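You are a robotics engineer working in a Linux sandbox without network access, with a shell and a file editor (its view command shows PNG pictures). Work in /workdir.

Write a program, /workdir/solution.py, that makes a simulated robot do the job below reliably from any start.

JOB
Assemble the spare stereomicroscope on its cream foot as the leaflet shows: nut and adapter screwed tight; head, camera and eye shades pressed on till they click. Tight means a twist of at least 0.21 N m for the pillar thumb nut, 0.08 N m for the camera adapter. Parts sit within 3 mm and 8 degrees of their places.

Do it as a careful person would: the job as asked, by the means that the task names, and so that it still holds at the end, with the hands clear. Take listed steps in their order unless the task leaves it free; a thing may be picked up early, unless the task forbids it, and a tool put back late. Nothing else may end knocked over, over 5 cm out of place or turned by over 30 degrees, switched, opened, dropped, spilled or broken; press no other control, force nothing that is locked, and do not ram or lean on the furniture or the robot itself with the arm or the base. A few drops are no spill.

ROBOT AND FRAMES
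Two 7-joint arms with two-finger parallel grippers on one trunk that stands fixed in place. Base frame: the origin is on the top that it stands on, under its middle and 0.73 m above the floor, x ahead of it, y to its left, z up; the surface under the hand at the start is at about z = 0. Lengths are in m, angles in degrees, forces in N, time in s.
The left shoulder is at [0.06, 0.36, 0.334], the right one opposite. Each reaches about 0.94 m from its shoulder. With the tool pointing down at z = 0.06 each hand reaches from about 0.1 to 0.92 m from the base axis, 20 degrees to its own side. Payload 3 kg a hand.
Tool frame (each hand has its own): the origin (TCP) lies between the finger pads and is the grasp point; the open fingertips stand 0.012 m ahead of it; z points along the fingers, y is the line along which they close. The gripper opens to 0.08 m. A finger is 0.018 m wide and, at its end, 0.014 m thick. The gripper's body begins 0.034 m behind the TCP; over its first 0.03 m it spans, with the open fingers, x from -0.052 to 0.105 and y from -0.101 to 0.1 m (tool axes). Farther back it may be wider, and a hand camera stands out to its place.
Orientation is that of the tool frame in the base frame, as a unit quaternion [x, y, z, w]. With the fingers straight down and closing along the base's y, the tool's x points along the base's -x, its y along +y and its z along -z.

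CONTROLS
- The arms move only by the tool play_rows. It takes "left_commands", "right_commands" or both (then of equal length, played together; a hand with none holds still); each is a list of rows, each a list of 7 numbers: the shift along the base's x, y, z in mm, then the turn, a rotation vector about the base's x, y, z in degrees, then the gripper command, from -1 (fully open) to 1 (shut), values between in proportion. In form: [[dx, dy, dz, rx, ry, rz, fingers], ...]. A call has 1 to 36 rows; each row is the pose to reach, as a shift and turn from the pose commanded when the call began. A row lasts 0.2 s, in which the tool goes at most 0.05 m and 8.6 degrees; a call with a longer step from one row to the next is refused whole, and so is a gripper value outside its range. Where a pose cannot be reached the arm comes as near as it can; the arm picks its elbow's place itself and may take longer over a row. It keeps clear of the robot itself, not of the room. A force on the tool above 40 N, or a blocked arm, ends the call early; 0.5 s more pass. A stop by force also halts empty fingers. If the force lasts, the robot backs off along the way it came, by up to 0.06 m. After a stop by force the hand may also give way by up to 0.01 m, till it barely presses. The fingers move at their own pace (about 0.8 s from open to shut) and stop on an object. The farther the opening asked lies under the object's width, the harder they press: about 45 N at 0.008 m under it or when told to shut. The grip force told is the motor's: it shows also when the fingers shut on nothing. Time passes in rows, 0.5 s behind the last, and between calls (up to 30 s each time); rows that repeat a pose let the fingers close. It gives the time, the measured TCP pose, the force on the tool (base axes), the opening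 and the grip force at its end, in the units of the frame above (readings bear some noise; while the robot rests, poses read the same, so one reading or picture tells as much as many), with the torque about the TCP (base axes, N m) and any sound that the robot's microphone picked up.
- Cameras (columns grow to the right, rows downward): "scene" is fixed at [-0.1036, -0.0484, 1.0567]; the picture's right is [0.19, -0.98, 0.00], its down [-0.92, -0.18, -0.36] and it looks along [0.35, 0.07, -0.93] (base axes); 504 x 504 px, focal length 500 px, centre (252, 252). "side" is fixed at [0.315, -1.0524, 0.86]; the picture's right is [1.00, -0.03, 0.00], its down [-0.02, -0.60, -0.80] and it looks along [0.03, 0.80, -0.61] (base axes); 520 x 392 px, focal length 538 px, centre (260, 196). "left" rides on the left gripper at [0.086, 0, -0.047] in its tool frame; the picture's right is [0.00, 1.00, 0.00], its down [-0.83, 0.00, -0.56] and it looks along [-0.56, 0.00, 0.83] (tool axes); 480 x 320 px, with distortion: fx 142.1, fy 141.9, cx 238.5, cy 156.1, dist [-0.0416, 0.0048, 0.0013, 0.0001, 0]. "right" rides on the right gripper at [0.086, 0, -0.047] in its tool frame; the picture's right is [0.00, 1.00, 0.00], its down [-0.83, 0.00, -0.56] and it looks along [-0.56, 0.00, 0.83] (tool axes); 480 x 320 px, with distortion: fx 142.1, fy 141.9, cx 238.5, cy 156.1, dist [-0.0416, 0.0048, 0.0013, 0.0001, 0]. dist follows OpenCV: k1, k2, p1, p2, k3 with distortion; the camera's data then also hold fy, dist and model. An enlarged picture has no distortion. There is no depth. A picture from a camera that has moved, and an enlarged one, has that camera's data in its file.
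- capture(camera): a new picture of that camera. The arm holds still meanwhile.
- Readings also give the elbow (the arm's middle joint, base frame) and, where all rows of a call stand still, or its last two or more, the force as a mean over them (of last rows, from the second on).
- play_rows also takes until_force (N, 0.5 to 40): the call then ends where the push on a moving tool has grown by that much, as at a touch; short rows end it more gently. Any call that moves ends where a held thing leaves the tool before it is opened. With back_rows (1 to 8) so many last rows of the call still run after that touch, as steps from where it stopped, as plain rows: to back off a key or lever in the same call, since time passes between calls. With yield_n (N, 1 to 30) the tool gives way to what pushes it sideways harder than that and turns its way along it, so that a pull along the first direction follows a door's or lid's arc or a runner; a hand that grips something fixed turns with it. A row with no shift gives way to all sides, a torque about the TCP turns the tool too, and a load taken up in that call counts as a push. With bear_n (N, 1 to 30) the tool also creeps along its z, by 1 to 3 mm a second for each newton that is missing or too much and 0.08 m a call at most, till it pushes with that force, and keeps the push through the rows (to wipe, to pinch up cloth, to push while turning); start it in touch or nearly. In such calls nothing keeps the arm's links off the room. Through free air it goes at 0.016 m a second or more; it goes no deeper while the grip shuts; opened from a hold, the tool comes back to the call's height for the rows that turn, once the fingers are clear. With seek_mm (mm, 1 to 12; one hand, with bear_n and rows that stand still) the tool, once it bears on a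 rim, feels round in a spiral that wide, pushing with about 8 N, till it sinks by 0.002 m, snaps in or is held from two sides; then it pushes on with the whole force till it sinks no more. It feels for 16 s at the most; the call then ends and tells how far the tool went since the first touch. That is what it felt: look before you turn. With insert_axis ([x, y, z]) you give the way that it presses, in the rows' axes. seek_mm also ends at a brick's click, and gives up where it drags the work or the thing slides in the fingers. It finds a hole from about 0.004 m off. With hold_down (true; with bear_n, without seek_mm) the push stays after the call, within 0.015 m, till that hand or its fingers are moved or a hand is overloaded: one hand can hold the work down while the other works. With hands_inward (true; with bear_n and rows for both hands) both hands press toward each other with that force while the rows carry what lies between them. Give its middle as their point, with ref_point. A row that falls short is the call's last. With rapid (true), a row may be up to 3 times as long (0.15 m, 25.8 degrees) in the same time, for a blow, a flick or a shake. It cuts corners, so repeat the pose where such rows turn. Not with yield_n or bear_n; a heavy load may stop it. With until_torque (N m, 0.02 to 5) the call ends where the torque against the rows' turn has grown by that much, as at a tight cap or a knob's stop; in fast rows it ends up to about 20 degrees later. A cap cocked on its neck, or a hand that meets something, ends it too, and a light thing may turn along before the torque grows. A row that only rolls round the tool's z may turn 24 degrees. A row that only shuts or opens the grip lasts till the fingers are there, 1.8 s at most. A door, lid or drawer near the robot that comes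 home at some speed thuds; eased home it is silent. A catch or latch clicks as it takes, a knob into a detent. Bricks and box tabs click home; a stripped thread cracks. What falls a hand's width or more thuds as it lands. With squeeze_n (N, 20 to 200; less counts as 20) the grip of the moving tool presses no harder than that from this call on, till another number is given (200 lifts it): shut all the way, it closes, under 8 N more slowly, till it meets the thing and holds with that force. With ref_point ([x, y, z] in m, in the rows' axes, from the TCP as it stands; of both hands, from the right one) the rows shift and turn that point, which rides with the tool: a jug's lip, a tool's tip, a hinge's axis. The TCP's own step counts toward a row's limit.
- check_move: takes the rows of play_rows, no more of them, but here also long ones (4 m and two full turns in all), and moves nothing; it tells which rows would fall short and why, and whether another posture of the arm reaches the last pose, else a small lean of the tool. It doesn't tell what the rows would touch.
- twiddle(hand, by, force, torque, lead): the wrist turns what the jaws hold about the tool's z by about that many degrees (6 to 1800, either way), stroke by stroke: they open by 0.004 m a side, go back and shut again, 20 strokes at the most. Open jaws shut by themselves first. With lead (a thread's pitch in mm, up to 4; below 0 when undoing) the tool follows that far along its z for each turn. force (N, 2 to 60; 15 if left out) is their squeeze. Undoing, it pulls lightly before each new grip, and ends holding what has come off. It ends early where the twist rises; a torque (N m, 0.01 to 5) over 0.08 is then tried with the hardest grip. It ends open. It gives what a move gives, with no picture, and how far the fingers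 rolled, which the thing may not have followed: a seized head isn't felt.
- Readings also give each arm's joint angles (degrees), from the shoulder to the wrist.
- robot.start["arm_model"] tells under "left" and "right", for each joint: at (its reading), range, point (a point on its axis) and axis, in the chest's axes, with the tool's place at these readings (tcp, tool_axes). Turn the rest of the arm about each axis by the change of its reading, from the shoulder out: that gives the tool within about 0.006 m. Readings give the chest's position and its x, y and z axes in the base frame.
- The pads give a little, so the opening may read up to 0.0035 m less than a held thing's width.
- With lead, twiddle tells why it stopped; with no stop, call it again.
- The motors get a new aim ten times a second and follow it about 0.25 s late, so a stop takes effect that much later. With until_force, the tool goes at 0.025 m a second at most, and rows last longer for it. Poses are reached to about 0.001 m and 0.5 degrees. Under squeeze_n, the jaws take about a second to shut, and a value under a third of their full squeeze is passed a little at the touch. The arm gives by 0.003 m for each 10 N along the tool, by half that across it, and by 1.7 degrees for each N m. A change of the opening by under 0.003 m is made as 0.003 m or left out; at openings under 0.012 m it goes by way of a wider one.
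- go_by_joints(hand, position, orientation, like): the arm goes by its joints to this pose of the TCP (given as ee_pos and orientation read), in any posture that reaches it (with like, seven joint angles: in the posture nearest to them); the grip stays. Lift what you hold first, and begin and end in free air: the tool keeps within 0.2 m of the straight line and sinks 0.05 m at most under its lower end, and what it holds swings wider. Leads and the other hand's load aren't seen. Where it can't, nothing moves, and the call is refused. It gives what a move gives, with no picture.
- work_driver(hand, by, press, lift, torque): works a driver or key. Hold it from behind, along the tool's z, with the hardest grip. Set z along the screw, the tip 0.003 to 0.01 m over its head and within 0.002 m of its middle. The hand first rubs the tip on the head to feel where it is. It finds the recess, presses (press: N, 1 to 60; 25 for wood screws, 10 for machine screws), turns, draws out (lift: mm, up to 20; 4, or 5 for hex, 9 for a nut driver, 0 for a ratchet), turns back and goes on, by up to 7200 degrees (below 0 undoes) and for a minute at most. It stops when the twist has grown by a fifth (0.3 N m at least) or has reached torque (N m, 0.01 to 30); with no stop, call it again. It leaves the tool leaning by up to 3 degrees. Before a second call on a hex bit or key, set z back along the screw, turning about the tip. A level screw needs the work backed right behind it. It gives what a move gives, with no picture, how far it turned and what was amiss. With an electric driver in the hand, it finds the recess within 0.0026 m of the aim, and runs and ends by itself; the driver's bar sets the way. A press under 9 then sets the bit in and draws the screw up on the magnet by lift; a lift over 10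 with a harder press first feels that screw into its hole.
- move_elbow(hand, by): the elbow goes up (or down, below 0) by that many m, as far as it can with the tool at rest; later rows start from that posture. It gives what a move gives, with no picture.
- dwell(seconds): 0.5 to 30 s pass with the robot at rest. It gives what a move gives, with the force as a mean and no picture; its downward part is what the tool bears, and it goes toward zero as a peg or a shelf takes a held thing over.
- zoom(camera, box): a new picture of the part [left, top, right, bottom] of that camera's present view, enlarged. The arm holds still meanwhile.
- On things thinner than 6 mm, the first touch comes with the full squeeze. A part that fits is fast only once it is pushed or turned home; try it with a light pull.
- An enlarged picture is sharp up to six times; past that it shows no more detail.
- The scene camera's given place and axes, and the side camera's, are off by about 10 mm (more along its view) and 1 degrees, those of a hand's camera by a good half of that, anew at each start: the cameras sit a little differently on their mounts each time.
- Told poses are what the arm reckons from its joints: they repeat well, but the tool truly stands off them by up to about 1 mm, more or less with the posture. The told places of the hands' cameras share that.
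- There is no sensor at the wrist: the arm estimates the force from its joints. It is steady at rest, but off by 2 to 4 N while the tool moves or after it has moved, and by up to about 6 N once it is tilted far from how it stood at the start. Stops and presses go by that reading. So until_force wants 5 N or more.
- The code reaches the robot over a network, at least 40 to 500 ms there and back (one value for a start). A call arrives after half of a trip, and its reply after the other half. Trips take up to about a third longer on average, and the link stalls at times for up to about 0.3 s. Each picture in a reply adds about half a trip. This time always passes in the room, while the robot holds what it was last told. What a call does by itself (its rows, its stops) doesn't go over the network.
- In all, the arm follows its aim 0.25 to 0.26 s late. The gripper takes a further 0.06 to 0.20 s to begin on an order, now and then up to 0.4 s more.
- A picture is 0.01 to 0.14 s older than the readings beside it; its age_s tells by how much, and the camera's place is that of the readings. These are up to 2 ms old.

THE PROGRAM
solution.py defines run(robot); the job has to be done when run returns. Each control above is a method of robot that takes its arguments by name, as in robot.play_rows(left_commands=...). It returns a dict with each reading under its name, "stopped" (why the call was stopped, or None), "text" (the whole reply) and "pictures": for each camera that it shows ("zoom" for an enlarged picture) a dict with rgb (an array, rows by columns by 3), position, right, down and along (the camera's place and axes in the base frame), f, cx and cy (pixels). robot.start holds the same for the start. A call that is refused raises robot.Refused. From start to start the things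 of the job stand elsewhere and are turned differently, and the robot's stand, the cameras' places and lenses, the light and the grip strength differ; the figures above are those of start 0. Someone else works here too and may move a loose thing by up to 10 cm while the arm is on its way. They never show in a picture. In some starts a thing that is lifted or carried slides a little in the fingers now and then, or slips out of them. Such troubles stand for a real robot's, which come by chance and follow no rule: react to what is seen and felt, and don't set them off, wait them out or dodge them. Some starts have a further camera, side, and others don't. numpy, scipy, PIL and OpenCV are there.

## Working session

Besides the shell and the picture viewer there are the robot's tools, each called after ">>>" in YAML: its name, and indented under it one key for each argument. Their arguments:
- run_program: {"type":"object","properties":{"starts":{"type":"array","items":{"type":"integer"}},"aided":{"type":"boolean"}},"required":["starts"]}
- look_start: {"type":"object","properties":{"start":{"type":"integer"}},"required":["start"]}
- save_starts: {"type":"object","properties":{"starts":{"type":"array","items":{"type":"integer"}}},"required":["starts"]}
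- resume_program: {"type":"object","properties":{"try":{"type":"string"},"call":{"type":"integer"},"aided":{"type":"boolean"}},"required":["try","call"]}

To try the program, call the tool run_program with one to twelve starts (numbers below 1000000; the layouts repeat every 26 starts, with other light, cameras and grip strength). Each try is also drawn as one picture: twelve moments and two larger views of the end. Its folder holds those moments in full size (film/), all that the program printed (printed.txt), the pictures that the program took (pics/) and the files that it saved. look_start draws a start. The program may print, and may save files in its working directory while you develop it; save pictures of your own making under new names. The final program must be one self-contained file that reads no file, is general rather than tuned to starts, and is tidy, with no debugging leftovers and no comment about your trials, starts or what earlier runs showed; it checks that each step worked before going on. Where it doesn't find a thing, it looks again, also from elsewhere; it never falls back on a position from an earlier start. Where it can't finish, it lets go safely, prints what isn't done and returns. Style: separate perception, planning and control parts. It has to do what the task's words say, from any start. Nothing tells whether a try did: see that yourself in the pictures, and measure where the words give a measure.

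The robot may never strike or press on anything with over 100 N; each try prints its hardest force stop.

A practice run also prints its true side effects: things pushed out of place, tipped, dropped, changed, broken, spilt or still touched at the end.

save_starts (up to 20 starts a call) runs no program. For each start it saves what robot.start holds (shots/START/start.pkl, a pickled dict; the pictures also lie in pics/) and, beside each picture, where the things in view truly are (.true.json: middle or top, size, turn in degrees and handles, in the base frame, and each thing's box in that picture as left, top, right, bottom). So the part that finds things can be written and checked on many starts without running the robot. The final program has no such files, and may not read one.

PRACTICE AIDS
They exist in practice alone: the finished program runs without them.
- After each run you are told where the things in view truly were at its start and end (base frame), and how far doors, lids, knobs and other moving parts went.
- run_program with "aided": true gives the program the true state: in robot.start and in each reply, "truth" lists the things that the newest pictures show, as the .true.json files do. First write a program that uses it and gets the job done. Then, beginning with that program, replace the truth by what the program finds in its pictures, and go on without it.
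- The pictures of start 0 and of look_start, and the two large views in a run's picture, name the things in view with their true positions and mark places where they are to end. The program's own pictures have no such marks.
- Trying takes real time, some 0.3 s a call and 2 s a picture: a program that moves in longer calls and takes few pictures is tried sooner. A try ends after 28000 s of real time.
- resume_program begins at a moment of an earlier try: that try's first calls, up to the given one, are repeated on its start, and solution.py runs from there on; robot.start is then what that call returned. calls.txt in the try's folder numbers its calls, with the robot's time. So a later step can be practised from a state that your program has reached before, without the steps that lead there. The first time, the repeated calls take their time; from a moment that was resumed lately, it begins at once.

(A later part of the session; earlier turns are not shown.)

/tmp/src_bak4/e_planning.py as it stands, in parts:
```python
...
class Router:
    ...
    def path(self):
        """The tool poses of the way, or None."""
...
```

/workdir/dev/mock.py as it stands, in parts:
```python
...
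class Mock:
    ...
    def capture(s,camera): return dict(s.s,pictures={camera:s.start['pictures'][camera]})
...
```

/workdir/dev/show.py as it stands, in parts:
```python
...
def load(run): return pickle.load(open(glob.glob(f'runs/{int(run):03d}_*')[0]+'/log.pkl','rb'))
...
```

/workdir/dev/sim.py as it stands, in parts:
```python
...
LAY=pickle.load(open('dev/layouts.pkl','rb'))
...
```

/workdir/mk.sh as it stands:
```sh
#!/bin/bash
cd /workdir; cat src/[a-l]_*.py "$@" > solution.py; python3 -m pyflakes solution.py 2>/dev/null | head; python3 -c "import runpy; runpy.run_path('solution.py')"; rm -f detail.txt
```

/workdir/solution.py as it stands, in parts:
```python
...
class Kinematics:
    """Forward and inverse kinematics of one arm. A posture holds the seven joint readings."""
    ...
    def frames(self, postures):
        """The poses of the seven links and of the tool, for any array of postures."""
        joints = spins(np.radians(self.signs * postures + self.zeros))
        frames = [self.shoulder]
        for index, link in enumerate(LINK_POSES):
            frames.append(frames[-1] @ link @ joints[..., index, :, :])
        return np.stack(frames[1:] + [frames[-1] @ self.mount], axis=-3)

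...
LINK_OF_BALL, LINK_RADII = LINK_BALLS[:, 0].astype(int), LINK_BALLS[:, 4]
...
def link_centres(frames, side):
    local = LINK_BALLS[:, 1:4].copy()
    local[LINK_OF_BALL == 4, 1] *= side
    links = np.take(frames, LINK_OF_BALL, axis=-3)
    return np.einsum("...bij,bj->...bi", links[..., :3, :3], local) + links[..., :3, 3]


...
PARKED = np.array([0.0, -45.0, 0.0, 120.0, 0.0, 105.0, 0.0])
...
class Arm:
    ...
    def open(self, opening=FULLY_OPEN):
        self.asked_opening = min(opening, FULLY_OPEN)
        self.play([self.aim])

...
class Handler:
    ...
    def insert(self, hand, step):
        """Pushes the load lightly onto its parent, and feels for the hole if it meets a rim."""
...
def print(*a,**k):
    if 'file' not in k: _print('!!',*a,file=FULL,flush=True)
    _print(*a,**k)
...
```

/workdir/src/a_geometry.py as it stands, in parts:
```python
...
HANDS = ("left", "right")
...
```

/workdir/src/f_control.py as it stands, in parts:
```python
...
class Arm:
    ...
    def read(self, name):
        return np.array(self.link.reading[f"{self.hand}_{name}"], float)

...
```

View /workdir/m.png

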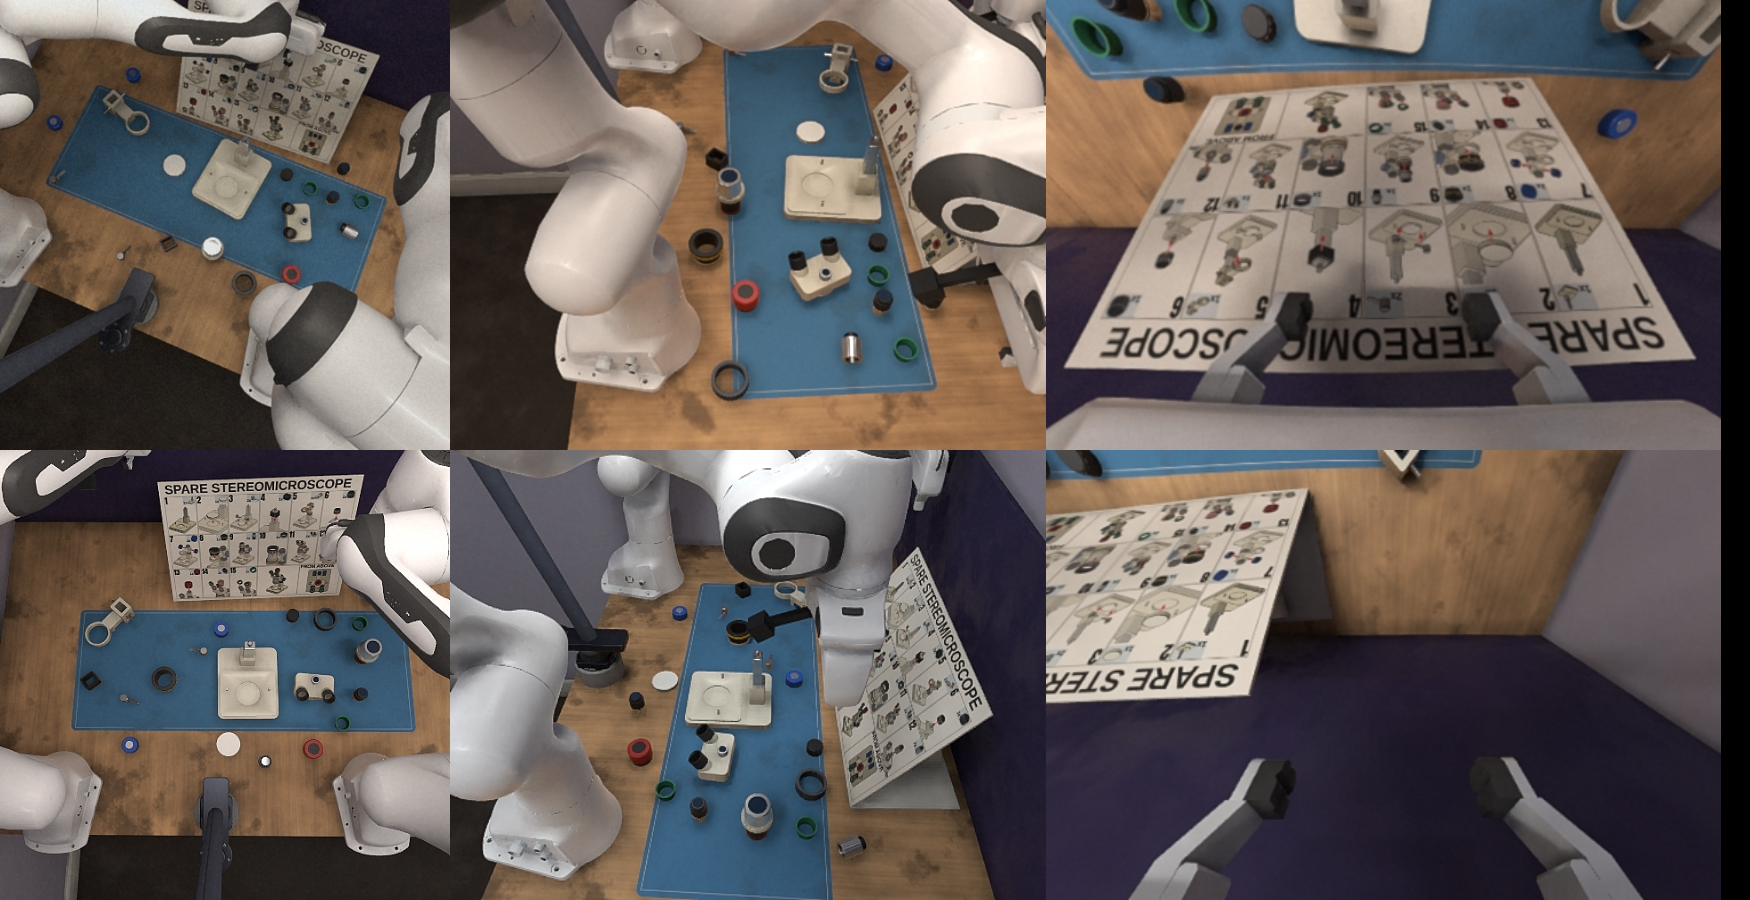

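```bash
cd /workdir; cp solution.py /tmp/sol_keep.py; cat > dev/probe.py <<'E'

def run(robot):
    np.set_printoptions(suppress=True,linewidth=200,precision=3)
    s=robot.start
    print(s['left_joint angles'],s['left_ee_pos'],s['left_elbow'],s['right_joint angles'])
    print(s['text'][:900])
    import pickle
    for c in ('left','side','right'):
        robot.capture(camera=c)
E
./mk.sh dev/probe.py; cat src/d_kinematics.py src/f_control.py
```

```text
# ======================================================================================
# Planning: the arms' kinematics
# ======================================================================================

UPPER_ARM, FOREARM, ELBOW_OFFSET, WRIST_OFFSET, WRIST_TO_TCP = 0.316, 0.384, 0.0825, 0.088, 0.207
LINKS = ((0, 0, 0), (0, 0, -90), (0, UPPER_ARM, 90), (ELBOW_OFFSET, 0, 90),
         (-ELBOW_OFFSET, FOREARM, -90), (0, 0, 90), (WRIST_OFFSET, 0, 90))
LINK_POSES = np.array([turn(x=twist) @ shift(reach, 0, rise) for reach, rise, twist in LINKS])


def spins(radians):
    """Poses that turn about z, one for each of the angles."""
    poses = np.zeros(np.shape(radians) + (4, 4))
    poses[..., 0, 0] = poses[..., 1, 1] = np.cos(radians)
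    poses[..., 1, 0] = np.sin(radians)
    poses[..., 0, 1] = -poses[..., 1, 0]
    poses[..., 2, 2] = poses[..., 3, 3] = 1
    return poses


class Kinematics:
    """Forward and inverse kinematics of one arm. A posture holds the seven joint readings."""

    def __init__(self, hand, start):
        model = start["arm_model"][hand]
        self.side = side = 1 if hand == "right" else -1
        self.signs = np.array([side, 1, side, -1, side, -1, side])
        self.zeros = np.array([0, 0, 0, 0, 0, 180, 0])
        self.low, self.high = np.array(model["range"]).T
        self.shoulder = shift(*np.add(start["chest position"], model["point"][0]))
        self.mount = shift(z=WRIST_TO_TCP) @ turn(z=180)

    def frames(self, postures):
        """The poses of the seven links and of the tool, for any array of postures."""
        joints = spins(np.radians(self.signs * postures + self.zeros))
        frames = [self.shoulder]
        for index, link in enumerate(LINK_POSES):
            frames.append(frames[-1] @ link @ joints[..., index, :, :])
        return np.stack(frames[1:] + [frames[-1] @ self.mount], axis=-3)

    def tool(self, postures):
        return self.frames(postures)[..., -1, :, :]

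    def slack(self, postures):
        """How many degrees the joint nearest to its end has left."""
        return np.minimum(postures - self.low, self.high - postures).min(axis=-1)

    def postures(self, tool, step=4.0):
        """Postures that reach a tool pose, sampled along the last joint's range."""
        last = np.radians(self.signs[6] * np.arange(self.low[6], self.high[6], step))
        wrist = tool @ inverse(self.mount) @ spins(-last) @ inverse(LINK_POSES[6])
        span = wrist[:, :3, 3] - self.shoulder[:3, 3]
        a, upper, fore = ELBOW_OFFSET, UPPER_ARM, FOREARM
        along, across = 2 * (upper * fore - a * a), -2 * a * (upper + fore)
        cosine = ((span ** 2).sum(1) - 2 * a * a - upper ** 2 - fore ** 2) / np.hypot(along, across)
        elbow = np.arctan2(across, along) - np.arccos(np.clip(cosine, -1, 1))
        side = a * np.cos(elbow) + upper * np.sin(elbow) - a
        ahead = upper * np.cos(elbow) - a * np.sin(elbow) + fore
        x, y, z = np.einsum("nij,ni->jn", wrist[:, :3, :3], span)
        valid = (np.abs(cosine) < 1) & (np.abs(z) < np.abs(side))
        first_roll = np.arcsin(np.clip(z / side, -1, 1))
        found = []
        for roll in (first_roll, np.pi - first_roll):
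            bend = np.arctan2(ahead, side * np.cos(roll)) - np.arctan2(y, x)
            lower = LINK_POSES[3] @ spins(elbow) @ LINK_POSES[4] @ spins(roll) @ LINK_POSES[5] @ spins(bend)
            r = wrist[:, :3, :3] @ lower[:, :3, :3].transpose(0, 2, 1)
            for flip in (1, -1):
                found.append(np.stack([
                    np.arctan2(flip * r[:, 1, 2], flip * r[:, 0, 2]),
                    flip * np.arccos(np.clip(r[:, 2, 2], -1, 1)),
                    np.arctan2(flip * r[:, 2, 1], -flip * r[:, 2, 0]),
                    elbow, roll, bend, last], axis=1)[valid])
        middle = (self.low + self.high) / 2
        postures = middle + wrap((np.degrees(np.concatenate(found)) - self.zeros) * self.signs - middle)
        return postures[self.slack(postures) > 0]

    def track(self, postures, tool):
        """Where the least joint motion takes each posture when the tool goes to a nearby pose."""
        for attempt in range(4):
            frames = self.frames(postures)
            now, axes, points = frames[:, -1], frames[:, :7, :3, 2], frames[:, :7, :3, 3]
            miss = np.hstack([tool[:3, 3] - now[:, :3, 3],
                              np.cross(now[:, :3, :3], tool[None, :3, :3], axis=1).sum(2) / 2])
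            if attempt == 3:
                return postures, np.abs(miss).max(axis=1) < 0.002
            jacobian = np.concatenate([np.cross(axes, now[:, None, :3, 3] - points), axes], axis=2)
            square = jacobian.transpose(0, 2, 1) @ jacobian + 1e-4 * np.eye(6)
            step = (jacobian @ np.linalg.solve(square, miss[..., None]))[..., 0]
            postures = postures + self.signs * np.degrees(step)

# ======================================================================================
# Control: one arm with its gripper
# ======================================================================================

FULLY_OPEN = 0.08


class Link:
    """Passes calls to the robot, keeps its newest readings and counts the clicks that it hears."""

    def __init__(self, robot):
        self.robot, self.reading, self.clicks = robot, robot.start, 0

    def call(self, name, **arguments):
        try:
            reply = getattr(self.robot, name)(**arguments)
        except self.robot.Refused as refusal:
            raise Trouble(f"{name} was refused: {refusal}") from refusal
        if "left_ee_pos" in reply:
            self.reading = reply
        self.clicks += any(sound in str(reply.get("heard")) for sound in ("snap", "click"))
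        return reply


class Arm:
    """Moves one arm by rows and keeps track of the pose that it was last told."""

    def __init__(self, link, hand):
        self.link, self.hand = link, hand
        self.kinematics = Kinematics(hand, link.robot.start)
        self.aim = self.pose
        self.asked_opening = FULLY_OPEN

    def read(self, name):
        return np.array(self.link.reading[f"{self.hand}_{name}"], float)

    @property
    def pose(self):
        pose = shift(*self.read("ee_pos"))
        pose[:3, :3] = Rotation.from_quat(self.read("orientation")).as_matrix()
        return pose

    @property
    def posture(self):
        return self.read("joint angles")

    @property
    def opening(self):
        return float(self.read("width"))

    @property
    def force(self):
        return self.read("wrist_force")

    def play(self, path, **options):
        """Plays up to 36 poses as rows. Returns the reply, with "halt": why it ended early, or None."""
        fingers = 1 - 2 * self.asked_opening / FULLY_OPEN
        rows = [[*(pose - self.aim)[:3, 3] / MM, *rotation_between(self.aim, pose), fingers] for pose in path]
        reply = self.link.call("play_rows", **{f"{self.hand}_commands": np.round(rows, 4).tolist()}, **options)
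        reply["halt"] = reply["stopped"] or next((key for key in reply if "out of reach" in key), None)
        if "bear_n" in options or "yield_n" in options or (reply["halt"] and "until_force" not in options):
            self.aim = self.pose
        elif reply["halt"]:
            self.aim = min(fine_path([self.aim, *path], 0.2 * MM), key=lambda pose: gap(pose, self.pose))
        else:
            self.aim = path[-1]
        return reply

    def follow(self, path, **options):
        """Goes along a path of any length; raises Trouble if it is held up."""
        path = fine_path([self.aim, *path], 0.048, 8.4)[1:]
        for chunk in np.array_split(np.array(path), (len(path) + 35) // 36):
            halt = self.play(list(chunk), **options)["halt"]
            if halt:
                raise Surprise(f"the {self.hand} arm was held up: {halt}")

    def move(self, pose, step=0.03, **options):
        self.follow(fine_path([self.aim, pose], step, 7.0)[1:], **options)

    def steered(self, pose):
        """The aim that takes the tool to a pose if it goes on lagging behind its aim as it does now."""
        aim = turn(*rotation_between(self.pose, self.aim)) @ pose
        aim[:3, 3] = pose[:3, 3] + (self.aim - self.pose)[:3, 3]
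        return aim

    def take_posture(self, posture):
        """Swings the elbow round to a posture that holds the tool where it is."""
        if np.abs(posture - self.posture).max() > 4:
            reply = self.link.call("go_by_joints", hand=self.hand, position=self.aim[:3, 3].tolist(), like=posture.tolist(),
                                   orientation=Rotation.from_matrix(self.aim[:3, :3]).as_quat().tolist())
            if reply["stopped"]:
                self.aim = self.pose
                raise Surprise(f"the {self.hand} arm was held up: {reply['stopped']}")

    def feel(self, pose, force, step=0.003):
        """Goes slowly toward a pose till the push has grown by `force`. Returns the reply."""
        aim = self.steered(pose)
        return self.play(fine_path([self.aim, aim], max(step, gap(self.aim, aim) / 35))[1:], until_force=force)

    def touch(self, pose, force, step=0.003):
        """Feels toward a pose till it is reached or a second stop at the same place shows something in the way."""
        for attempt in range(5):
            before = self.pose
            if not self.feel(pose, force, step)["halt"] or (attempt and gap(before, self.pose) < 1.5 * MM):
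                return

    def seek(self, way, force=8):
        """Bears along a direction and feels round for the hole."""
        self.play([self.aim] * 2, bear_n=force, seek_mm=3, insert_axis=way.tolist())

    def twiddle(self, degrees, torque, pitch):
        """Screws down what lies between the jaws, by so many degrees at most. Tells whether the torque was reached."""
        for _ in range(12):
            reply = self.link.call("twiddle", hand=self.hand, by=float(np.clip(degrees, 180, 900)), force=25,
                                   torque=torque, lead=pitch)
            self.aim, self.asked_opening = self.pose, self.opening
            degrees -= reply["fingers rolled"]
            if "torque asked for" in (reply["stopped"] or ""):
                return True
            if degrees <= 0:
                break
        return False

    def open(self, opening=FULLY_OPEN):
        self.asked_opening = min(opening, FULLY_OPEN)
        self.play([self.aim])

    def close(self):
        self.asked_opening = 0.0
        self.play([self.aim] * 3, squeeze_n=60)

    def grasps(self, width):
        return -4.5 * MM < self.opening - width < 2 * MM
```

>>> resume_program:
  try: "042_start9"
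  call: 28

```text
start 9: the program ran to its end; ended at 27 s after 3 calls; force stops 0; side effects: none; picture: runs/043_start9/film.png
truly, at the start (base frame, m): microscope foot middle [0.375, -0.086, 0.076], turned -97.0 degrees; stage disc middle [0.352, 0.063, 0.005], turned 87.0 degrees; stage clip middle [0.211, 0.322, 0.009], turned -24.0 degrees; stage clip middle [0.101, 0.083, 0.009], turned -17.0 degrees; stop collar middle [0.162, -0.007, 0.012], turned -38.0 degrees; focus arm middle [0.426, 0.225, 0.024], turned -19.0 degrees; blue focus wheel middle [0.337, 0.396, 0.01], turned 27.0 degrees; blue focus wheel middle [0.54, 0.267, 0.01], turned 82.0 degrees; yellow-banded light ring middle [0.142, -0.214, 0.018], turned 89.0 degrees; zoom objective middle [0.185, -0.115, 0.044], turned 20.0 degrees; ribbed zoom ring middle [0.176, -0.445, 0.01], turned 40.0 degrees; eyepiece middle [0.5, -0.336, 0.025], turned -180.0 degrees; eyepiece middle [0.42, -0.336, 0.025], turned 101.0 degrees; pillar thumb nut middle [0.439, -0.21, 0.01], turned -148.0 degrees; binocular head middle [0.325, -0.274, 0.035], turned -155.0 degrees; camera adapter middle [0.363, -0.403, 0.015], turned -96.0 degrees
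truly, at the end (base frame, m): microscope foot middle [0.375, -0.086, 0.076], turned -97.0 degrees; stage disc middle [0.352, 0.063, 0.005], turned 87.0 degrees; stage clip middle [0.211, 0.322, 0.009], turned -24.0 degrees; stage clip middle [0.101, 0.083, 0.009], turned -17.0 degrees; stop collar middle [0.162, -0.007, 0.012], turned -38.0 degrees; focus arm middle [0.426, 0.225, 0.024], turned -19.0 degrees; blue focus wheel middle [0.337, 0.396, 0.01], turned 27.0 degrees; blue focus wheel middle [0.54, 0.267, 0.01], turned 82.0 degrees; yellow-banded light ring middle [0.142, -0.214, 0.018], turned 89.0 degrees; zoom objective middle [0.185, -0.115, 0.044], turned 20.0 degrees; ribbed zoom ring middle [0.176, -0.445, 0.01], turned 40.0 degrees; eyepiece middle [0.5, -0.336, 0.025], turned -180.0 degrees; eyepiece middle [0.42, -0.336, 0.025], turned 101.0 degrees; pillar thumb nut middle [0.439, -0.21, 0.01], turned -148.0 degrees; binocular head middle [0.325, -0.274, 0.035], turned -155.0 degrees; camera adapter middle [0.363, -0.403, 0.015], turned -96.0 degrees
[19.3, -41.8, -6.4, 121.1, -2.2, 103.4, 13.6] [0.3489, 0.3115, 0.5641] [-0.0778, 0.4179, 0.6241] [0.1, -45.0, 0.0, 120.0, 0.0, 105.1, 0.1]
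t: 26.9
left_ee_pos: [0.3489, 0.3115, 0.5641]
left_orientation: [0.005, 1.0, -0.012, -0.029]
left_wrist_force: [-0.3, 0.2, 1.4]
left_wrist_torque: [-0.1, 0.0, -0.11]
left_width: 0.0799
left_gripper_force: 0.0
left_joint angles: [19.3, -41.8, -6.4, 121.1, -2.2, 103.4, 13.6]
left_elbow: [-0.0778, 0.4179, 0.6241]
right_ee_pos: [0.3323, -0.3596, 0.5878]
right_orientation: [0.0, 1.0, 0.0, 0.0]
right_wrist_force: [-1.2, -1.5, 0.2]
right_wrist_torque: [0.18, -0.14, -0.01]
right_width: 0.0799
right_gripper_force: 0.0
right_joint angles: [0.1, -45.0, 0.0, 120.0, 0.0, 105.1, 0.1]
right_elbow: [-0.1047, -0.3598, 0.6161]
left joints allow a turn about the tool's z of: [330.0, -260.0]
the left forearm leant on something, up to 48 N
chest position: [0.0002, 0.0, 0.3338]
chest axes: [[1.0, 0.0, 0.0], [0.0, 1.0, 0.0], [0.0, 0.0, 1.0]]
hardest press of base, trunk or arm so far: 46 N
stops so far: 1
stop
```

```bash
cd /workdir; ./mk.sh; cat > dev/t_x.py <<'E'
import sys,pickle; sys.path.insert(0,'/workdir')
from solution import *
np.set_printoptions(suppress=True,linewidth=200,precision=3)
st=pickle.load(open('shots/9/start.pkl','rb'))
k=Kinematics('left',st)
for q in (np.array([19.3,-41.8,-6.4,121.1,-2.2,103.4,13.6]),PARKED):
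    c=link_centres(k.frames(q),k.side)
    print(np.column_stack([LINK_OF_BALL,c,LINK_RADII,c[:,1]+LINK_RADII]))
E
python3 dev/t_x.py; ls runs/043_start9/pics; grep -h "top \[" runs/04[12]_start*/detail.txt | grep -o "top \[[^]]*\]" | uniq
```

```text
[[ 0.     0.06   0.36   0.194  0.06   0.42 ]
 [ 0.     0.06   0.36   0.264  0.065  0.425]
 [ 0.     0.085  0.431  0.334  0.062  0.493]
 [ 0.     0.035  0.289  0.334  0.062  0.351]
 [ 1.     0.016  0.375  0.386  0.068  0.443]
 [ 1.    -0.022  0.389  0.431  0.06   0.449]
 [ 1.    -0.059  0.402  0.475  0.058  0.46 ]
 [ 2.    -0.095  0.414  0.517  0.06   0.474]
 [ 2.    -0.09   0.417  0.574  0.065  0.482]
 [ 3.    -0.092  0.362  0.628  0.062  0.424]
 [ 3.    -0.063  0.474  0.62   0.062  0.536]
 [ 3.    -0.052  0.416  0.679  0.064  0.48 ]
 [ 3.    -0.015  0.409  0.719  0.06   0.469]
 [ 3.     0.043  0.395  0.73   0.06   0.455]
 [ 4.     0.091  0.368  0.741  0.06   0.428]
 [ 4.     0.128  0.313  0.752  0.045  0.358]
 [ 4.     0.18   0.279  0.763  0.045  0.324]
 [ 4.     0.258  0.265  0.778  0.06   0.325]
 [ 5.     0.276  0.338  0.775  0.06   0.398]
 [ 5.     0.319  0.327  0.773  0.058  0.385]
 [ 5.     0.364  0.318  0.815  0.052  0.37 ]
 [ 5.     0.36   0.316  0.75   0.052  0.368]
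 [ 6.     0.357  0.315  0.696  0.055  0.37 ]]
[[ 0.     0.06   0.36   0.194  0.06   0.42 ]
 [ 0.     0.06   0.36   0.264  0.065  0.425]
 [ 0.     0.06   0.435  0.334  0.062  0.497]
 [ 0.     0.06   0.285  0.334  0.062  0.347]
 [ 1.     0.011  0.36   0.383  0.068  0.428]
 [ 1.    -0.032  0.36   0.426  0.06   0.42 ]
 [ 1.    -0.074  0.36   0.468  0.058  0.418]
 [ 2.    -0.114  0.36   0.508  0.06   0.42 ]
 [ 2.    -0.114  0.36   0.564  0.065  0.425]
 [ 3.    -0.105  0.302  0.616  0.062  0.364]
 [ 3.    -0.105  0.418  0.616  0.062  0.48 ]
 [ 3.    -0.084  0.36   0.673  0.064  0.424]
 [ 3.    -0.049  0.36   0.716  0.06   0.42 ]
 [ 3.     0.009  0.36   0.732  0.06   0.42 ]
 [ 4.     0.061  0.345  0.745  0.06   0.405]
 [ 4.     0.109  0.3    0.758  0.045  0.345]
 [ 4.     0.167  0.28   0.774  0.045  0.325]
 [ 4.     0.245  0.285  0.795  0.06   0.345]
 [ 5.     0.245  0.36   0.795  0.06   0.42 ]
 [ 5.     0.29   0.36   0.795  0.058  0.418]
 [ 5.     0.333  0.36   0.84   0.052  0.412]
 [ 5.     0.333  0.36   0.775  0.052  0.412]
 [ 6.     0.333  0.36   0.72   0.055  0.415]]
034_left.json
034_left.png
035_side.json
035_side.png
036_right.json
036_right.png
top [-0.05 -0.61  0.73  0.59]
top [-0.05 -0.61  0.73  0.64]
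top [-0.05 -0.62  0.73  0.64]
top [-0.05 -0.61  0.73  0.54]
top [-0.05 -0.61  0.73  0.74]
top [-0.05 -0.62  0.73  0.74]
top [-0.05 -0.62  0.73  0.64]
```

```bash
cd /workdir; cat src/c_wsurvey.py src/h_eyes.py; cat dev/sim.py; cat dev/sim_all.sh
```

```text
# ======================================================================================
# Perception: finding things in pictures that look down on the bench
# ======================================================================================

def wood_tone(picture):
    """The logarithms of the usual red, green and blue of the bench's wood."""
    tones = np.log(picture["rgb"][picture["known"] > 0] + 8.0)
    return np.median(tones[tones[:, 0] - tones[:, 2] > 0.45], axis=0).astype(np.float32)


def bench_top(views):
    """The lowest and the highest corner of the wooden top, as far as the views show it."""
    spots = []
    for view in views:
        wood = cv2.erode(((view.colouring(GROUNDS)[0] > 0.7) & view.known).astype(np.uint8), np.ones((7, 7), np.uint8))
        spots.append(view.on_level(np.argwhere(wood)[:, ::-1])[:, :2])
    return np.percentile(np.concatenate(spots), (0.2, 99.8), axis=0) + [[-4 * MM], [4 * MM]]


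class Finder:
    """Finds parts by their colours and then by their edges. What has been found covers its share of the views."""
    STRICT, LENIENT, LEAST_MERIT = 0.56, 0.44, 0.22

    def __init__(self, views, known, top):
        self.views = [view.behind(()) for view in views if view.paint_maps.size]
        self.free, self.least_match = [], self.STRICT
        for view in self.views:
            spots = view.on_level(np.indices(view.size).T)[..., :2]
            self.free.append(((spots > top[0]) & (spots < top[1])).all(axis=2))
        self.note(known)

    def note(self, parts):
        self.maps = []
        for view, free in zip(self.views, self.free):
            view.cover = view.cover + [solid for part in parts for solid in part.solids]
            free &= view.open_pixels()
            self.maps.append(np.pad(np.where(free, view.paint_maps - 0.5, 0), ((0, 0), (1, 1), (1, 1))))

    def sweep(self, kind, pose, shifts):
        """The number of a part's patches in the views and, for each shift of it, their surplus of matches."""
        surplus, count = np.zeros(len(shifts)), 1
        for view, maps in zip(self.views, self.maps):
            middle = view.project(transform(pose, kind.centre))
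            if (np.abs(middle - view.size / 2) - view.size / 2).max() > (kind.radius + shifts.max()) / MM:
                continue
            points, paints = view.patches(kind, pose)
            pixels = view.project(points)
            flow = np.array([view.project(points + MM * axis) - pixels for axis in np.eye(3)[:2]]) / MM
            places = (pixels + 1 + (shifts @ flow.reshape(2, -1)).reshape(len(shifts), -1, 2)).astype(int)
            places = np.clip(places, 0, view.size + 1)
            surplus += maps[paints, places[..., 1], places[..., 0]].sum(axis=1)
            count += np.count_nonzero(view.shows(pixels))
        return count, surplus

    def match(self, kind, pose):
        """How well the part's colours match the views, from 0 to 1."""
        count, surplus = self.sweep(kind, pose, np.zeros((1, 2)))
        return 0.5 + surplus[0] / count

    def in_sight(self, part):
        """Whether one of the views shows most of the place where a part was."""
        for view, free in zip(self.views, self.free):
            pixels = view.project(view.patches(part.kind, part.pose)[0])
            columns, rows = np.clip(pixels, 0, view.size - 1).astype(int).T
            if free[rows, columns].mean() > 0.8:
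                return True
        return False

    def confirms(self, part):
        fit = relocate(self.views, part, (3, 3, 0.3, 0.1, 0.1, 3))
        return self.match(part.kind, fit.pose) > self.LENIENT and fit.support > self.LEAST_MERIT

    def scan(self, kind, poses, reach, step):
        """The pose that matches best, among these shifted over the table by up to `reach`."""
        steps = np.arange(-int(reach / step), int(reach / step) + 1) * step
        shifts = np.stack(np.meshgrid(steps, steps), axis=-1).reshape(-1, 2)
        surplus = np.array([self.sweep(kind, pose, shifts)[1] for pose in poses])
        index, best = np.unravel_index(surplus.argmax(), surplus.shape)
        return shift(*shifts[best]) @ poses[index]

    def sharpen(self, kind, rest, pose, step, turning):
        """Improves a rough pose by colours and then by edges. The merit is the product of match and support."""
        if self.match(kind, pose) < self.least_match - 0.05:
            return 0.0, pose
        while step > 2.5 * MM:
            step /= 2
            swings = np.arange(-2, 3) * np.degrees(step / kind.radius) if turning else (0,)
            upright = pose @ inverse(rest)
            pose = self.scan(kind, [upright @ turn(z=angle) @ rest for angle in swings], 2.1 * step, step)
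        if self.match(kind, pose) < self.least_match:
            return 0.0, pose
        fit = relocate(self.views, Part(kind, pose), (5, 5, 0.3, 0.1, 0.1, 5))
        return fit.support * self.match(kind, fit.pose), fit.pose

    def locate(self, kind, rest, spot, reach, turns=None):
        """The merit and the pose of the likeliest fit near a spot. Each quarter of a turn gets its own chance."""
        step = np.clip(kind.radius / 6, 4 * MM, 20 * MM)
        if turns is None:
            period = kind.period if abs(rest[2, 2]) > 0.99 else 360
            turns = np.arange(0, period or 1, np.degrees(2 * step / kind.radius))
        rough = [self.scan(kind, [shift(*spot) @ turn(z=angle) @ rest for angle in quarter], reach, step)
                 for quarter in np.array_split(turns, int(np.ptp(turns) // 90) + 1)]
        best = max(self.match(kind, pose) for pose in rough)
        return max((self.sharpen(kind, rest, pose, step, len(turns) > 1)
                    for pose in rough if self.match(kind, pose) > best - 0.08), key=lambda fit: fit[0])

    def blobs(self):
        """The patches of foreground over the bench that nothing covers yet, those seen most steeply first."""
        found, square = [], np.ones((7, 7), np.uint8)
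        for view, free in zip(self.views, self.free):
            mask = cv2.erode(np.uint8(free), square) * (view.foreground > 0.5)
            mask = cv2.morphologyEx(mask, cv2.MORPH_OPEN, square[:4, :4])
            count, labels, sizes, _ = cv2.connectedComponentsWithStats(mask)
            for label in 1 + np.flatnonzero(sizes[1:, cv2.CC_STAT_AREA] > 110):
                middle, radius = cv2.minEnclosingCircle(cv2.findNonZero(np.uint8(labels == label)))
                spot = view.on_level(middle, 0.02)[:2]
                if radius < 180:
                    found.append((np.linalg.norm(spot - view.eye[:2]), spot, radius * MM))
        return [(spot, radius) for _, spot, radius in sorted(found, key=lambda blob: blob[0])]

    def leftovers(self, kind):
        """The places of the unexplained blobs that are about as large as a part, the nearest in size first."""
        spots = []
        for spot, radius in sorted(self.blobs(), key=lambda blob: abs(blob[1] - kind.radius)):
            if 0.4 < radius / kind.radius < 1.8 and all(np.linalg.norm(spot - other) > 0.03 for other in spots):
                spots.append(spot)
        return spots

    def candidates(self, kinds, spot, radius, any_rest):
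        """Each kind of part that could make a blob, with its merit."""
        for kind in dict.fromkeys(kinds):
            if radius > 0.45 * kind.radius:
                for rest in kind.rests if any_rest else [kind.usual_rest]:
                    merit, pose = self.locate(kind, rest, spot, abs(radius - 0.8 * kind.radius) + 0.008)
                    if merit > self.LEAST_MERIT:
                        yield merit, Part(kind, pose)

    def gather(self, kinds, any_rest=False):
        """As many as can be found of these parts: the plain ones first, then what fits the blobs left over."""
        kinds, found = list(kinds), []
        for self.least_match in (self.STRICT, self.LENIENT):
            tried, before = [], -1
            while kinds and len(found) > before:
                candidates, before = [], len(found)
                for spot, radius in self.blobs():
                    if all(np.linalg.norm(spot - other) > 0.018 or abs(radius - size) > 0.012 for other, size in tried):
                        tried.append((spot, radius))
                        candidates += self.candidates(kinds, spot, radius, any_rest)
                for _, part in sorted(candidates, key=lambda candidate: -candidate[0]):
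                    if part.kind in kinds and not any(part.overlaps(other) for other in found):
                        kinds.remove(part.kind)
                        found.append(part)
                self.note(found[before:])
        return found

# ======================================================================================
# Perception: the hand cameras
# ======================================================================================

PALM = rod("robot", 1, -100, -34, core=(29, 100))
PAD = rod("robot", 1, -11, 12.5, core=(9, 6.3))
KNUCKLE = rod("robot", 1, -36, -9, core=(10, 13))


def hand_solids(opening):
    return [PALM] + [solid.moved(shift(y=side * (opening / 2 + offset)))
                     for side in (1, -1) for solid, offset in ((PAD, 7 * MM), (KNUCKLE, 20 * MM))]


@dataclass
class Sheet:
    """A stitched picture of the table, the camera's pose as it was told, and what of the robot was in the way."""
    picture: dict
    told: np.ndarray
    cover: list


@dataclass
class Sighting:
    """The camera's pose as it was told, the foot's pose in the camera's frame, and how much that counts."""
    told: np.ndarray
    seen: np.ndarray
    weight: np.ndarray


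class HandCamera:
    """Takes enlarged pictures, and corrects the pose that is told with them by what calibration found."""
    POSE_SPREAD = np.array([0.3 * MM] * 3 + [np.radians(0.08)] * 3)
    MOUNT_SPREAD = np.array([6 * MM, 6 * MM, 10 * MM] + [np.radians(0.8)] * 3)

    def __init__(self, arm):
        self.arm = arm
        self.lens = arm.link.robot.start["pictures"][arm.hand]
        self.told_mounts = [inverse(arm.pose) @ camera_pose(self.lens)]
        self.size = np.array(self.lens["rgb"].shape[1::-1])
        self.correction, self.wood = np.eye(4), None

    @property
    def mount(self):
        """The camera's pose in the tool frame."""
        first = self.told_mounts[0]
        return nudged(first, np.mean([twist_between(first, m) for m in self.told_mounts], axis=0)) @ self.correction

    def pixels_of(self, points):
        """Where points fall in the camera's present, distorted picture, and how far ahead of it they lie."""
        local = transform(inverse(self.arm.pose @ self.mount), points)
        flat = local[..., :2] / np.maximum(local[..., 2:], 1e-3)
        square = np.minimum((flat ** 2).sum(axis=-1, keepdims=True), 4.0)
        bend = 1 + self.lens["dist"][0] * square + self.lens["dist"][1] * square ** 2
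        return (self.lens["cx"], self.lens["cy"]) + self.lens["f"] * bend * flat, local[..., 2]

    def box_at(self, middle, share):
        """The box round a pixel that takes this share of the picture's width."""
        half = np.clip(share, 1 / 6, 1) * self.size / 2
        middle = np.clip(middle, half, self.size - half)
        return [int(round(edge)) for edge in (*middle - half, *middle + half)]

    def box_round(self, point, radius):
        middle, depth = self.pixels_of(point)
        distance = np.linalg.norm(point - (self.arm.pose @ self.mount)[:3, 3])
        return self.box_at(middle, 2 * radius * self.lens["f"] * distance / max(depth, 0.01) ** 2 / self.size[1])

    def zoom(self, box):
        picture = self.arm.link.call("zoom", camera=self.arm.hand, box=box)["pictures"]["zoom"]
        self.told_mounts.append(inverse(self.arm.pose) @ camera_pose(picture))
        return picture

    def scan(self, low, high, cover):
        """A sheet of a rectangle of the table, as far as the camera sees it past the fingers."""
        spots = np.array([(x, y, 0) for x in np.arange(low[0], high[0], 0.02) for y in np.arange(low[1], high[1], 0.02)])
        pixels, depths = self.pixels_of(spots)
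        pixels = pixels[(depths > 0) & ((pixels > 0) & (pixels < self.size * (1, 0.64))).all(axis=1)]
        share = 0.27
        stride = 0.92 * share * self.size
        cells, counts = np.unique((pixels - pixels.min(axis=0)) // stride, axis=0, return_counts=True)
        tiles = [self.zoom(self.box_at(pixels.min(axis=0) + (cell + 0.5) * stride, share)) for cell in cells[counts > 12]]
        picture = stitched(tiles, low, high)
        self.wood = wood_tone(picture)
        return Sheet(picture, camera_pose(tiles[0]), cover + placed(hand_solids(self.arm.opening), self.arm.pose))

    def overview(self, sheet):
        pose = sheet.told @ self.correction @ inverse(sheet.told) @ camera_pose(sheet.picture)
        return View(sheet.picture, pose, sheet.cover, wood_tone(sheet.picture))

    def look(self, point, radius):
        picture = self.zoom(self.box_round(point, radius))
        view = View(picture, camera_pose(picture) @ self.correction, wood=self.wood)
        return view.behind(placed(hand_solids(self.arm.opening), self.tool_in(view)))

    def tool_in(self, view):
        return view.pose @ inverse(self.mount)

    def aimed(self, point, distance, bearing, slant, lean):
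        """The tool pose from which the camera sees a point from `slant` off the vertical, with the tool at `lean`."""
        pose = turn(z=bearing) @ turn(y=-lean) @ FINGERS_DOWN
        back = (turn(z=bearing) @ turn(y=-slant))[:3, 2]
        pose[:3, 3] = point + distance * back - (pose @ self.mount)[:3, 3]
        return pose

    def calibrate(self, sightings, foot):
        """Finds the correction under which all the sightings put the foot in one place on the table.
        Returns how far the worst of them stays beside that place."""
        def unpack(x):
            return nudged(np.eye(4), x[:6]), foot.pose @ shift(*x[6:8]) @ turn(z=np.degrees(x[8]))

        def misses(x):
            correction, place = unpack(x)
            return np.concatenate([s.weight @ twist_between(s.told @ correction @ s.seen, place) for s in sightings]
                                  + [x[:6] / self.MOUNT_SPREAD])

        self.correction, foot.pose = unpack(least_squares(misses, np.zeros(9), loss="soft_l1", x_scale=0.01).x)
        return max(gap(levelled(s.told @ self.correction @ s.seen), foot.pose) for s in sightings)

    def sighting(self, view, fit):
        spread = np.linalg.inv(fit.information + np.eye(6)) + np.diag(self.POSE_SPREAD ** 2)
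        return Sighting(view.pose @ inverse(self.correction), inverse(view.pose) @ fit.pose,
                        np.linalg.cholesky(np.linalg.inv(spread)).T)
# kinematic dry run of the whole job with perfect knowledge
exec(open('/workdir/dev/show.py').read().split("if __name__")[0])
import time,traceback
LAY=pickle.load(open('dev/layouts.pkl','rb'))
class Mock:
    class Refused(Exception): pass
    def __init__(s,i):
        s.start=pickle.load(open(f'/workdir/shots/{i%13}/start.pkl','rb')); s.s=dict(s.start,stopped=None); s.k={h:Kinematics(h,s.start) for h in HANDS}; s.resets=0; s.rows=0; s.width=.03
        for h in HANDS: s.setq(h,PARKED)
        s.start.update(s.s)
    def setq(s,h,q):
        T=s.k[h].tool(np.array(q)); s.s=dict(s.s); s.s[h+'_joint angles']=list(q); s.s[h+'_ee_pos']=list(T[:3,3]); s.s[h+'_orientation']=list(Rotation.from_matrix(T[:3,:3]).as_quat()); return s.s
    def go_by_joints(s,hand,position,orientation,like):
        s.resets+=1; T=shift(*position); T[:3,:3]=Rotation.from_quat(orientation).as_matrix(); return dict(s.setq(hand,s.k[hand].track(np.array(like)[None],T)[0][0]))
    def play_rows(s,left_commands=None,right_commands=None,**kw):
        for h,rows in(('left',left_commands),('right',right_commands)):
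            if rows:
                q=np.array(s.s[h+'_joint angles'])[None]; T0=s.k[h].tool(q[0]); s.rows+=len(rows)
                for r in rows:
                    T=turn(*r[3:6])@T0; T[:3,3]=T0[:3,3]+np.array(r[:3])/1000; q,_=s.k[h].track(q,T)
                    if s.k[h].slack(q[0])<0: print('    LIMIT',h,q[0].round()); return dict(s.s,stopped='limit')
                s.setq(h,q[0]); s.s[h+'_width']=.04*(1-rows[-1][6]) or s.width
        return dict(s.s)
    def twiddle(s,**kw): return dict(s.s,stopped='torque asked for',**{'fingers rolled':100})
Observer.look=lambda *a:None
for m in('find_loose','find_assembly','find_seat'): setattr(Observer,m,lambda *a:None)
def fos(s,v,step):
    b=s.bench
    if not b.perched: b.perched=Part(step.kind,b.seat(step)@mm(z=step.stop*(step.action=='screw')))
Observer.find_on_seat=fos
_screw=Handler.screw
def screw(s,h,a,step): r=_screw(s,h,a,step); s.bench.perched.pose=s.bench.seat(step); return r
Handler.screw=screw
_grasp=Handler.grasp
def grasp(s,hand,grip,name): s.link.robot.width=grip.width; _grasp(s,hand,grip,name)
Handler.grasp=grasp
Handler.press=lambda *a:None
OUT=[]
_pick=Handler.pick
def pick(s,T,part,step):
    OUT.append(f"{part.kind.name[:5]}{T.hand[0].upper()}{T.cost:.0f}"+('r' if T.place.dock.pose[2,3]<.1 and np.linalg.norm(T.place.dock.pose[:2,3]-s.bench.foot.pose[:2,3])>.08 else '')); ORIG[part.kind]=ORIG.get(part.kind,[])+[Part(part.kind,part.pose.copy())]; LAST[0]=part
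    if VERB: print('  pick',part.kind.name,T.hand,(part.centre*1000).round(),'grip',tw(T.grip.tool@FINGERS_DOWN),'cost %.1f %.1f %.1f'%(T.cost,T.pick.cost,T.place.cost),T.pick.posture.round(),T.place.posture.round())
    _pick(s,T,part,step)
Handler.pick=pick
ORIG={}; LAST=[None]; VERB=os.environ.get('V')
def search(s,kind):
    if kind in s.missing(): s.bench.loose.append(LAST[0])
Surveyor.review=search
_st=Handler.steady_head
def st(s,h,g,a,o): OUT.append(f"HOLD{h[0].upper()}{a.cost:.0f}/{g.tool[0,3]*1000:.0f}/{angle_between(g.tool[:3,2],-UP):.0f}"); _st(s,h,g,a,o)
Handler.steady_head=st
def make(n):
    L=LAY[n%13]; j=Job(Mock(n)); b=j.bench; b.room=walls(*L['top']); j.surveyor.top=L['top']; b.fixtures.append(Part(EASEL,L['easel'])); b.fitted=[Part(FOOT,L['foot'].copy())]; b.loose=[Part(KN[k],p.copy()) for k,p in L['loose']]
    return j
def assembled(n,count):
    j=make(n); b=j.bench
    for st_ in LEAFLET[:count]:
        b.loose.remove(next(p for p in b.loose if p.kind is st_.kind)); b.fitted.append(Part(st_.kind,b.seat(st_)))
    return j
if __name__=='__main__' and len(sys.argv)>1:
  for n in map(int,sys.argv[1:]):
    j=make(n); OUT.clear(); t=time.time(); Job.ATTEMPTS=3
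    for step in LEAFLET:
        try: j.do(step)
        except Trouble as e:
            OUT.append('FAIL:'+step.kind.name); b=j.bench
            for h in HANDS: j.mover.loads[h]=None; j.mover.exits[h]=None; j.mover.link.reading=j.mover.link.robot.setq(h,PARKED); j.mover.arms[h].aim=j.mover.arms[h].pose
            j.mover.steadying=None
            if step.kind not in j.surveyor.missing() and not b.perched: b.loose.remove(next(p for p in b.loose if p.kind is step.kind))
            b.perched=None; b.fitted.append(Part(step.kind,b.seat(step)))
    print(n,' '.join(OUT),'resets',j.mover.link.robot.resets,'rows',j.mover.link.robot.rows,round(time.time()-t),'s',flush=True)
cd /workdir; export OMP_NUM_THREADS=1 OPENBLAS_NUM_THREADS=1; (python3 dev/sim.py ${1:-0 1 2 3 4 5 6} > /tmp/a.txt 2>&1 &  python3 dev/sim.py ${2:-7 8 9 10 11 12} > /tmp/b.txt 2>&1; wait); cat /tmp/a.txt /tmp/b.txt | uniq | cut -c1-260
```

```bash
cd /workdir; export OMP_NUM_THREADS=1 OPENBLAS_NUM_THREADS=1; cat > dev/t_x.py <<'E'
import sys; sys.argv=sys.argv[:1]
exec(open('/workdir/dev/sim.py').read())
for n in range(13): 
    st=pickle.load(open(f'shots/{n}/start.pkl','rb')); out=[]
    for h in HANDS:
        k=Kinematics(h,st); q=np.array(st[h+'_joint angles']); c=link_centres(k.frames(q),k.side)
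        out.append((np.abs(c[:,1])+LINK_RADII).max().round(3)); out.append(np.round(st[h+'_ee_pos'],2))
    print(n,LAY[n]['top'].ravel().round(3),LAY[n]['foot'][:2,3].round(3),*out)
E
python3 dev/t_x.py
```

```text
0 [-0.06 -0.62  0.73  0.64] [0.37 0.08] 0.495 [0.59 0.19 0.25] 0.496 [ 0.57 -0.24  0.26]
1 [-0.05 -0.61  0.73  0.59] [ 0.38 -0.02] 0.488 [0.59 0.02 0.33] 0.496 [ 0.52 -0.42  0.3 ]
2 [-0.05 -0.61  0.73  0.74] [0.37 0.14] 0.497 [0.57 0.27 0.36] 0.495 [ 0.51 -0.2   0.34]
3 [-0.05 -0.61  0.73  0.64] [0.34 0.07] 0.496 [0.5  0.25 0.33] 0.493 [ 0.51 -0.15  0.33]
4 [-0.05 -0.62  0.73  0.54] [ 0.27 -0.02] 0.488 [0.59 0.03 0.29] 0.497 [ 0.33 -0.43  0.34]
5 [-0.05 -0.62  0.73  0.64] [0.34 0.04] 0.495 [0.59 0.18 0.27] 0.497 [ 0.58 -0.31  0.3 ]
6 [-0.05 -0.62  0.73  0.64] [0.34 0.06] 0.496 [0.65 0.18 0.26] 0.497 [ 0.52 -0.36  0.31]
7 [-0.06 -0.62  0.73  0.74] [0.38 0.16] 0.495 [0.54 0.19 0.28] 0.495 [ 0.5  -0.2   0.31]
8 [-0.05 -0.62  0.73  0.64] [0.36 0.01] 0.496 [0.5  0.23 0.25] 0.494 [ 0.51 -0.18  0.25]
9 [-0.06 -0.61  0.73  0.54] [ 0.38 -0.09] 0.481 [ 0.6  -0.07  0.26] 0.541 [ 0.46 -0.49  0.29]
10 [-0.05 -0.62  0.73  0.54] [ 0.29 -0.07] 0.496 [0.65 0.21 0.33] 0.497 [ 0.45 -0.28  0.32]
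11 [-0.05 -0.61  0.73  0.54] [ 0.33 -0.06] 0.496 [0.51 0.24 0.27] 0.496 [ 0.45 -0.25  0.33]
12 [-0.06 -0.6   0.73  0.74] [0.37 0.13] 0.549 [0.45 0.49 0.32] 0.487 [ 0.53 -0.04  0.27]
```

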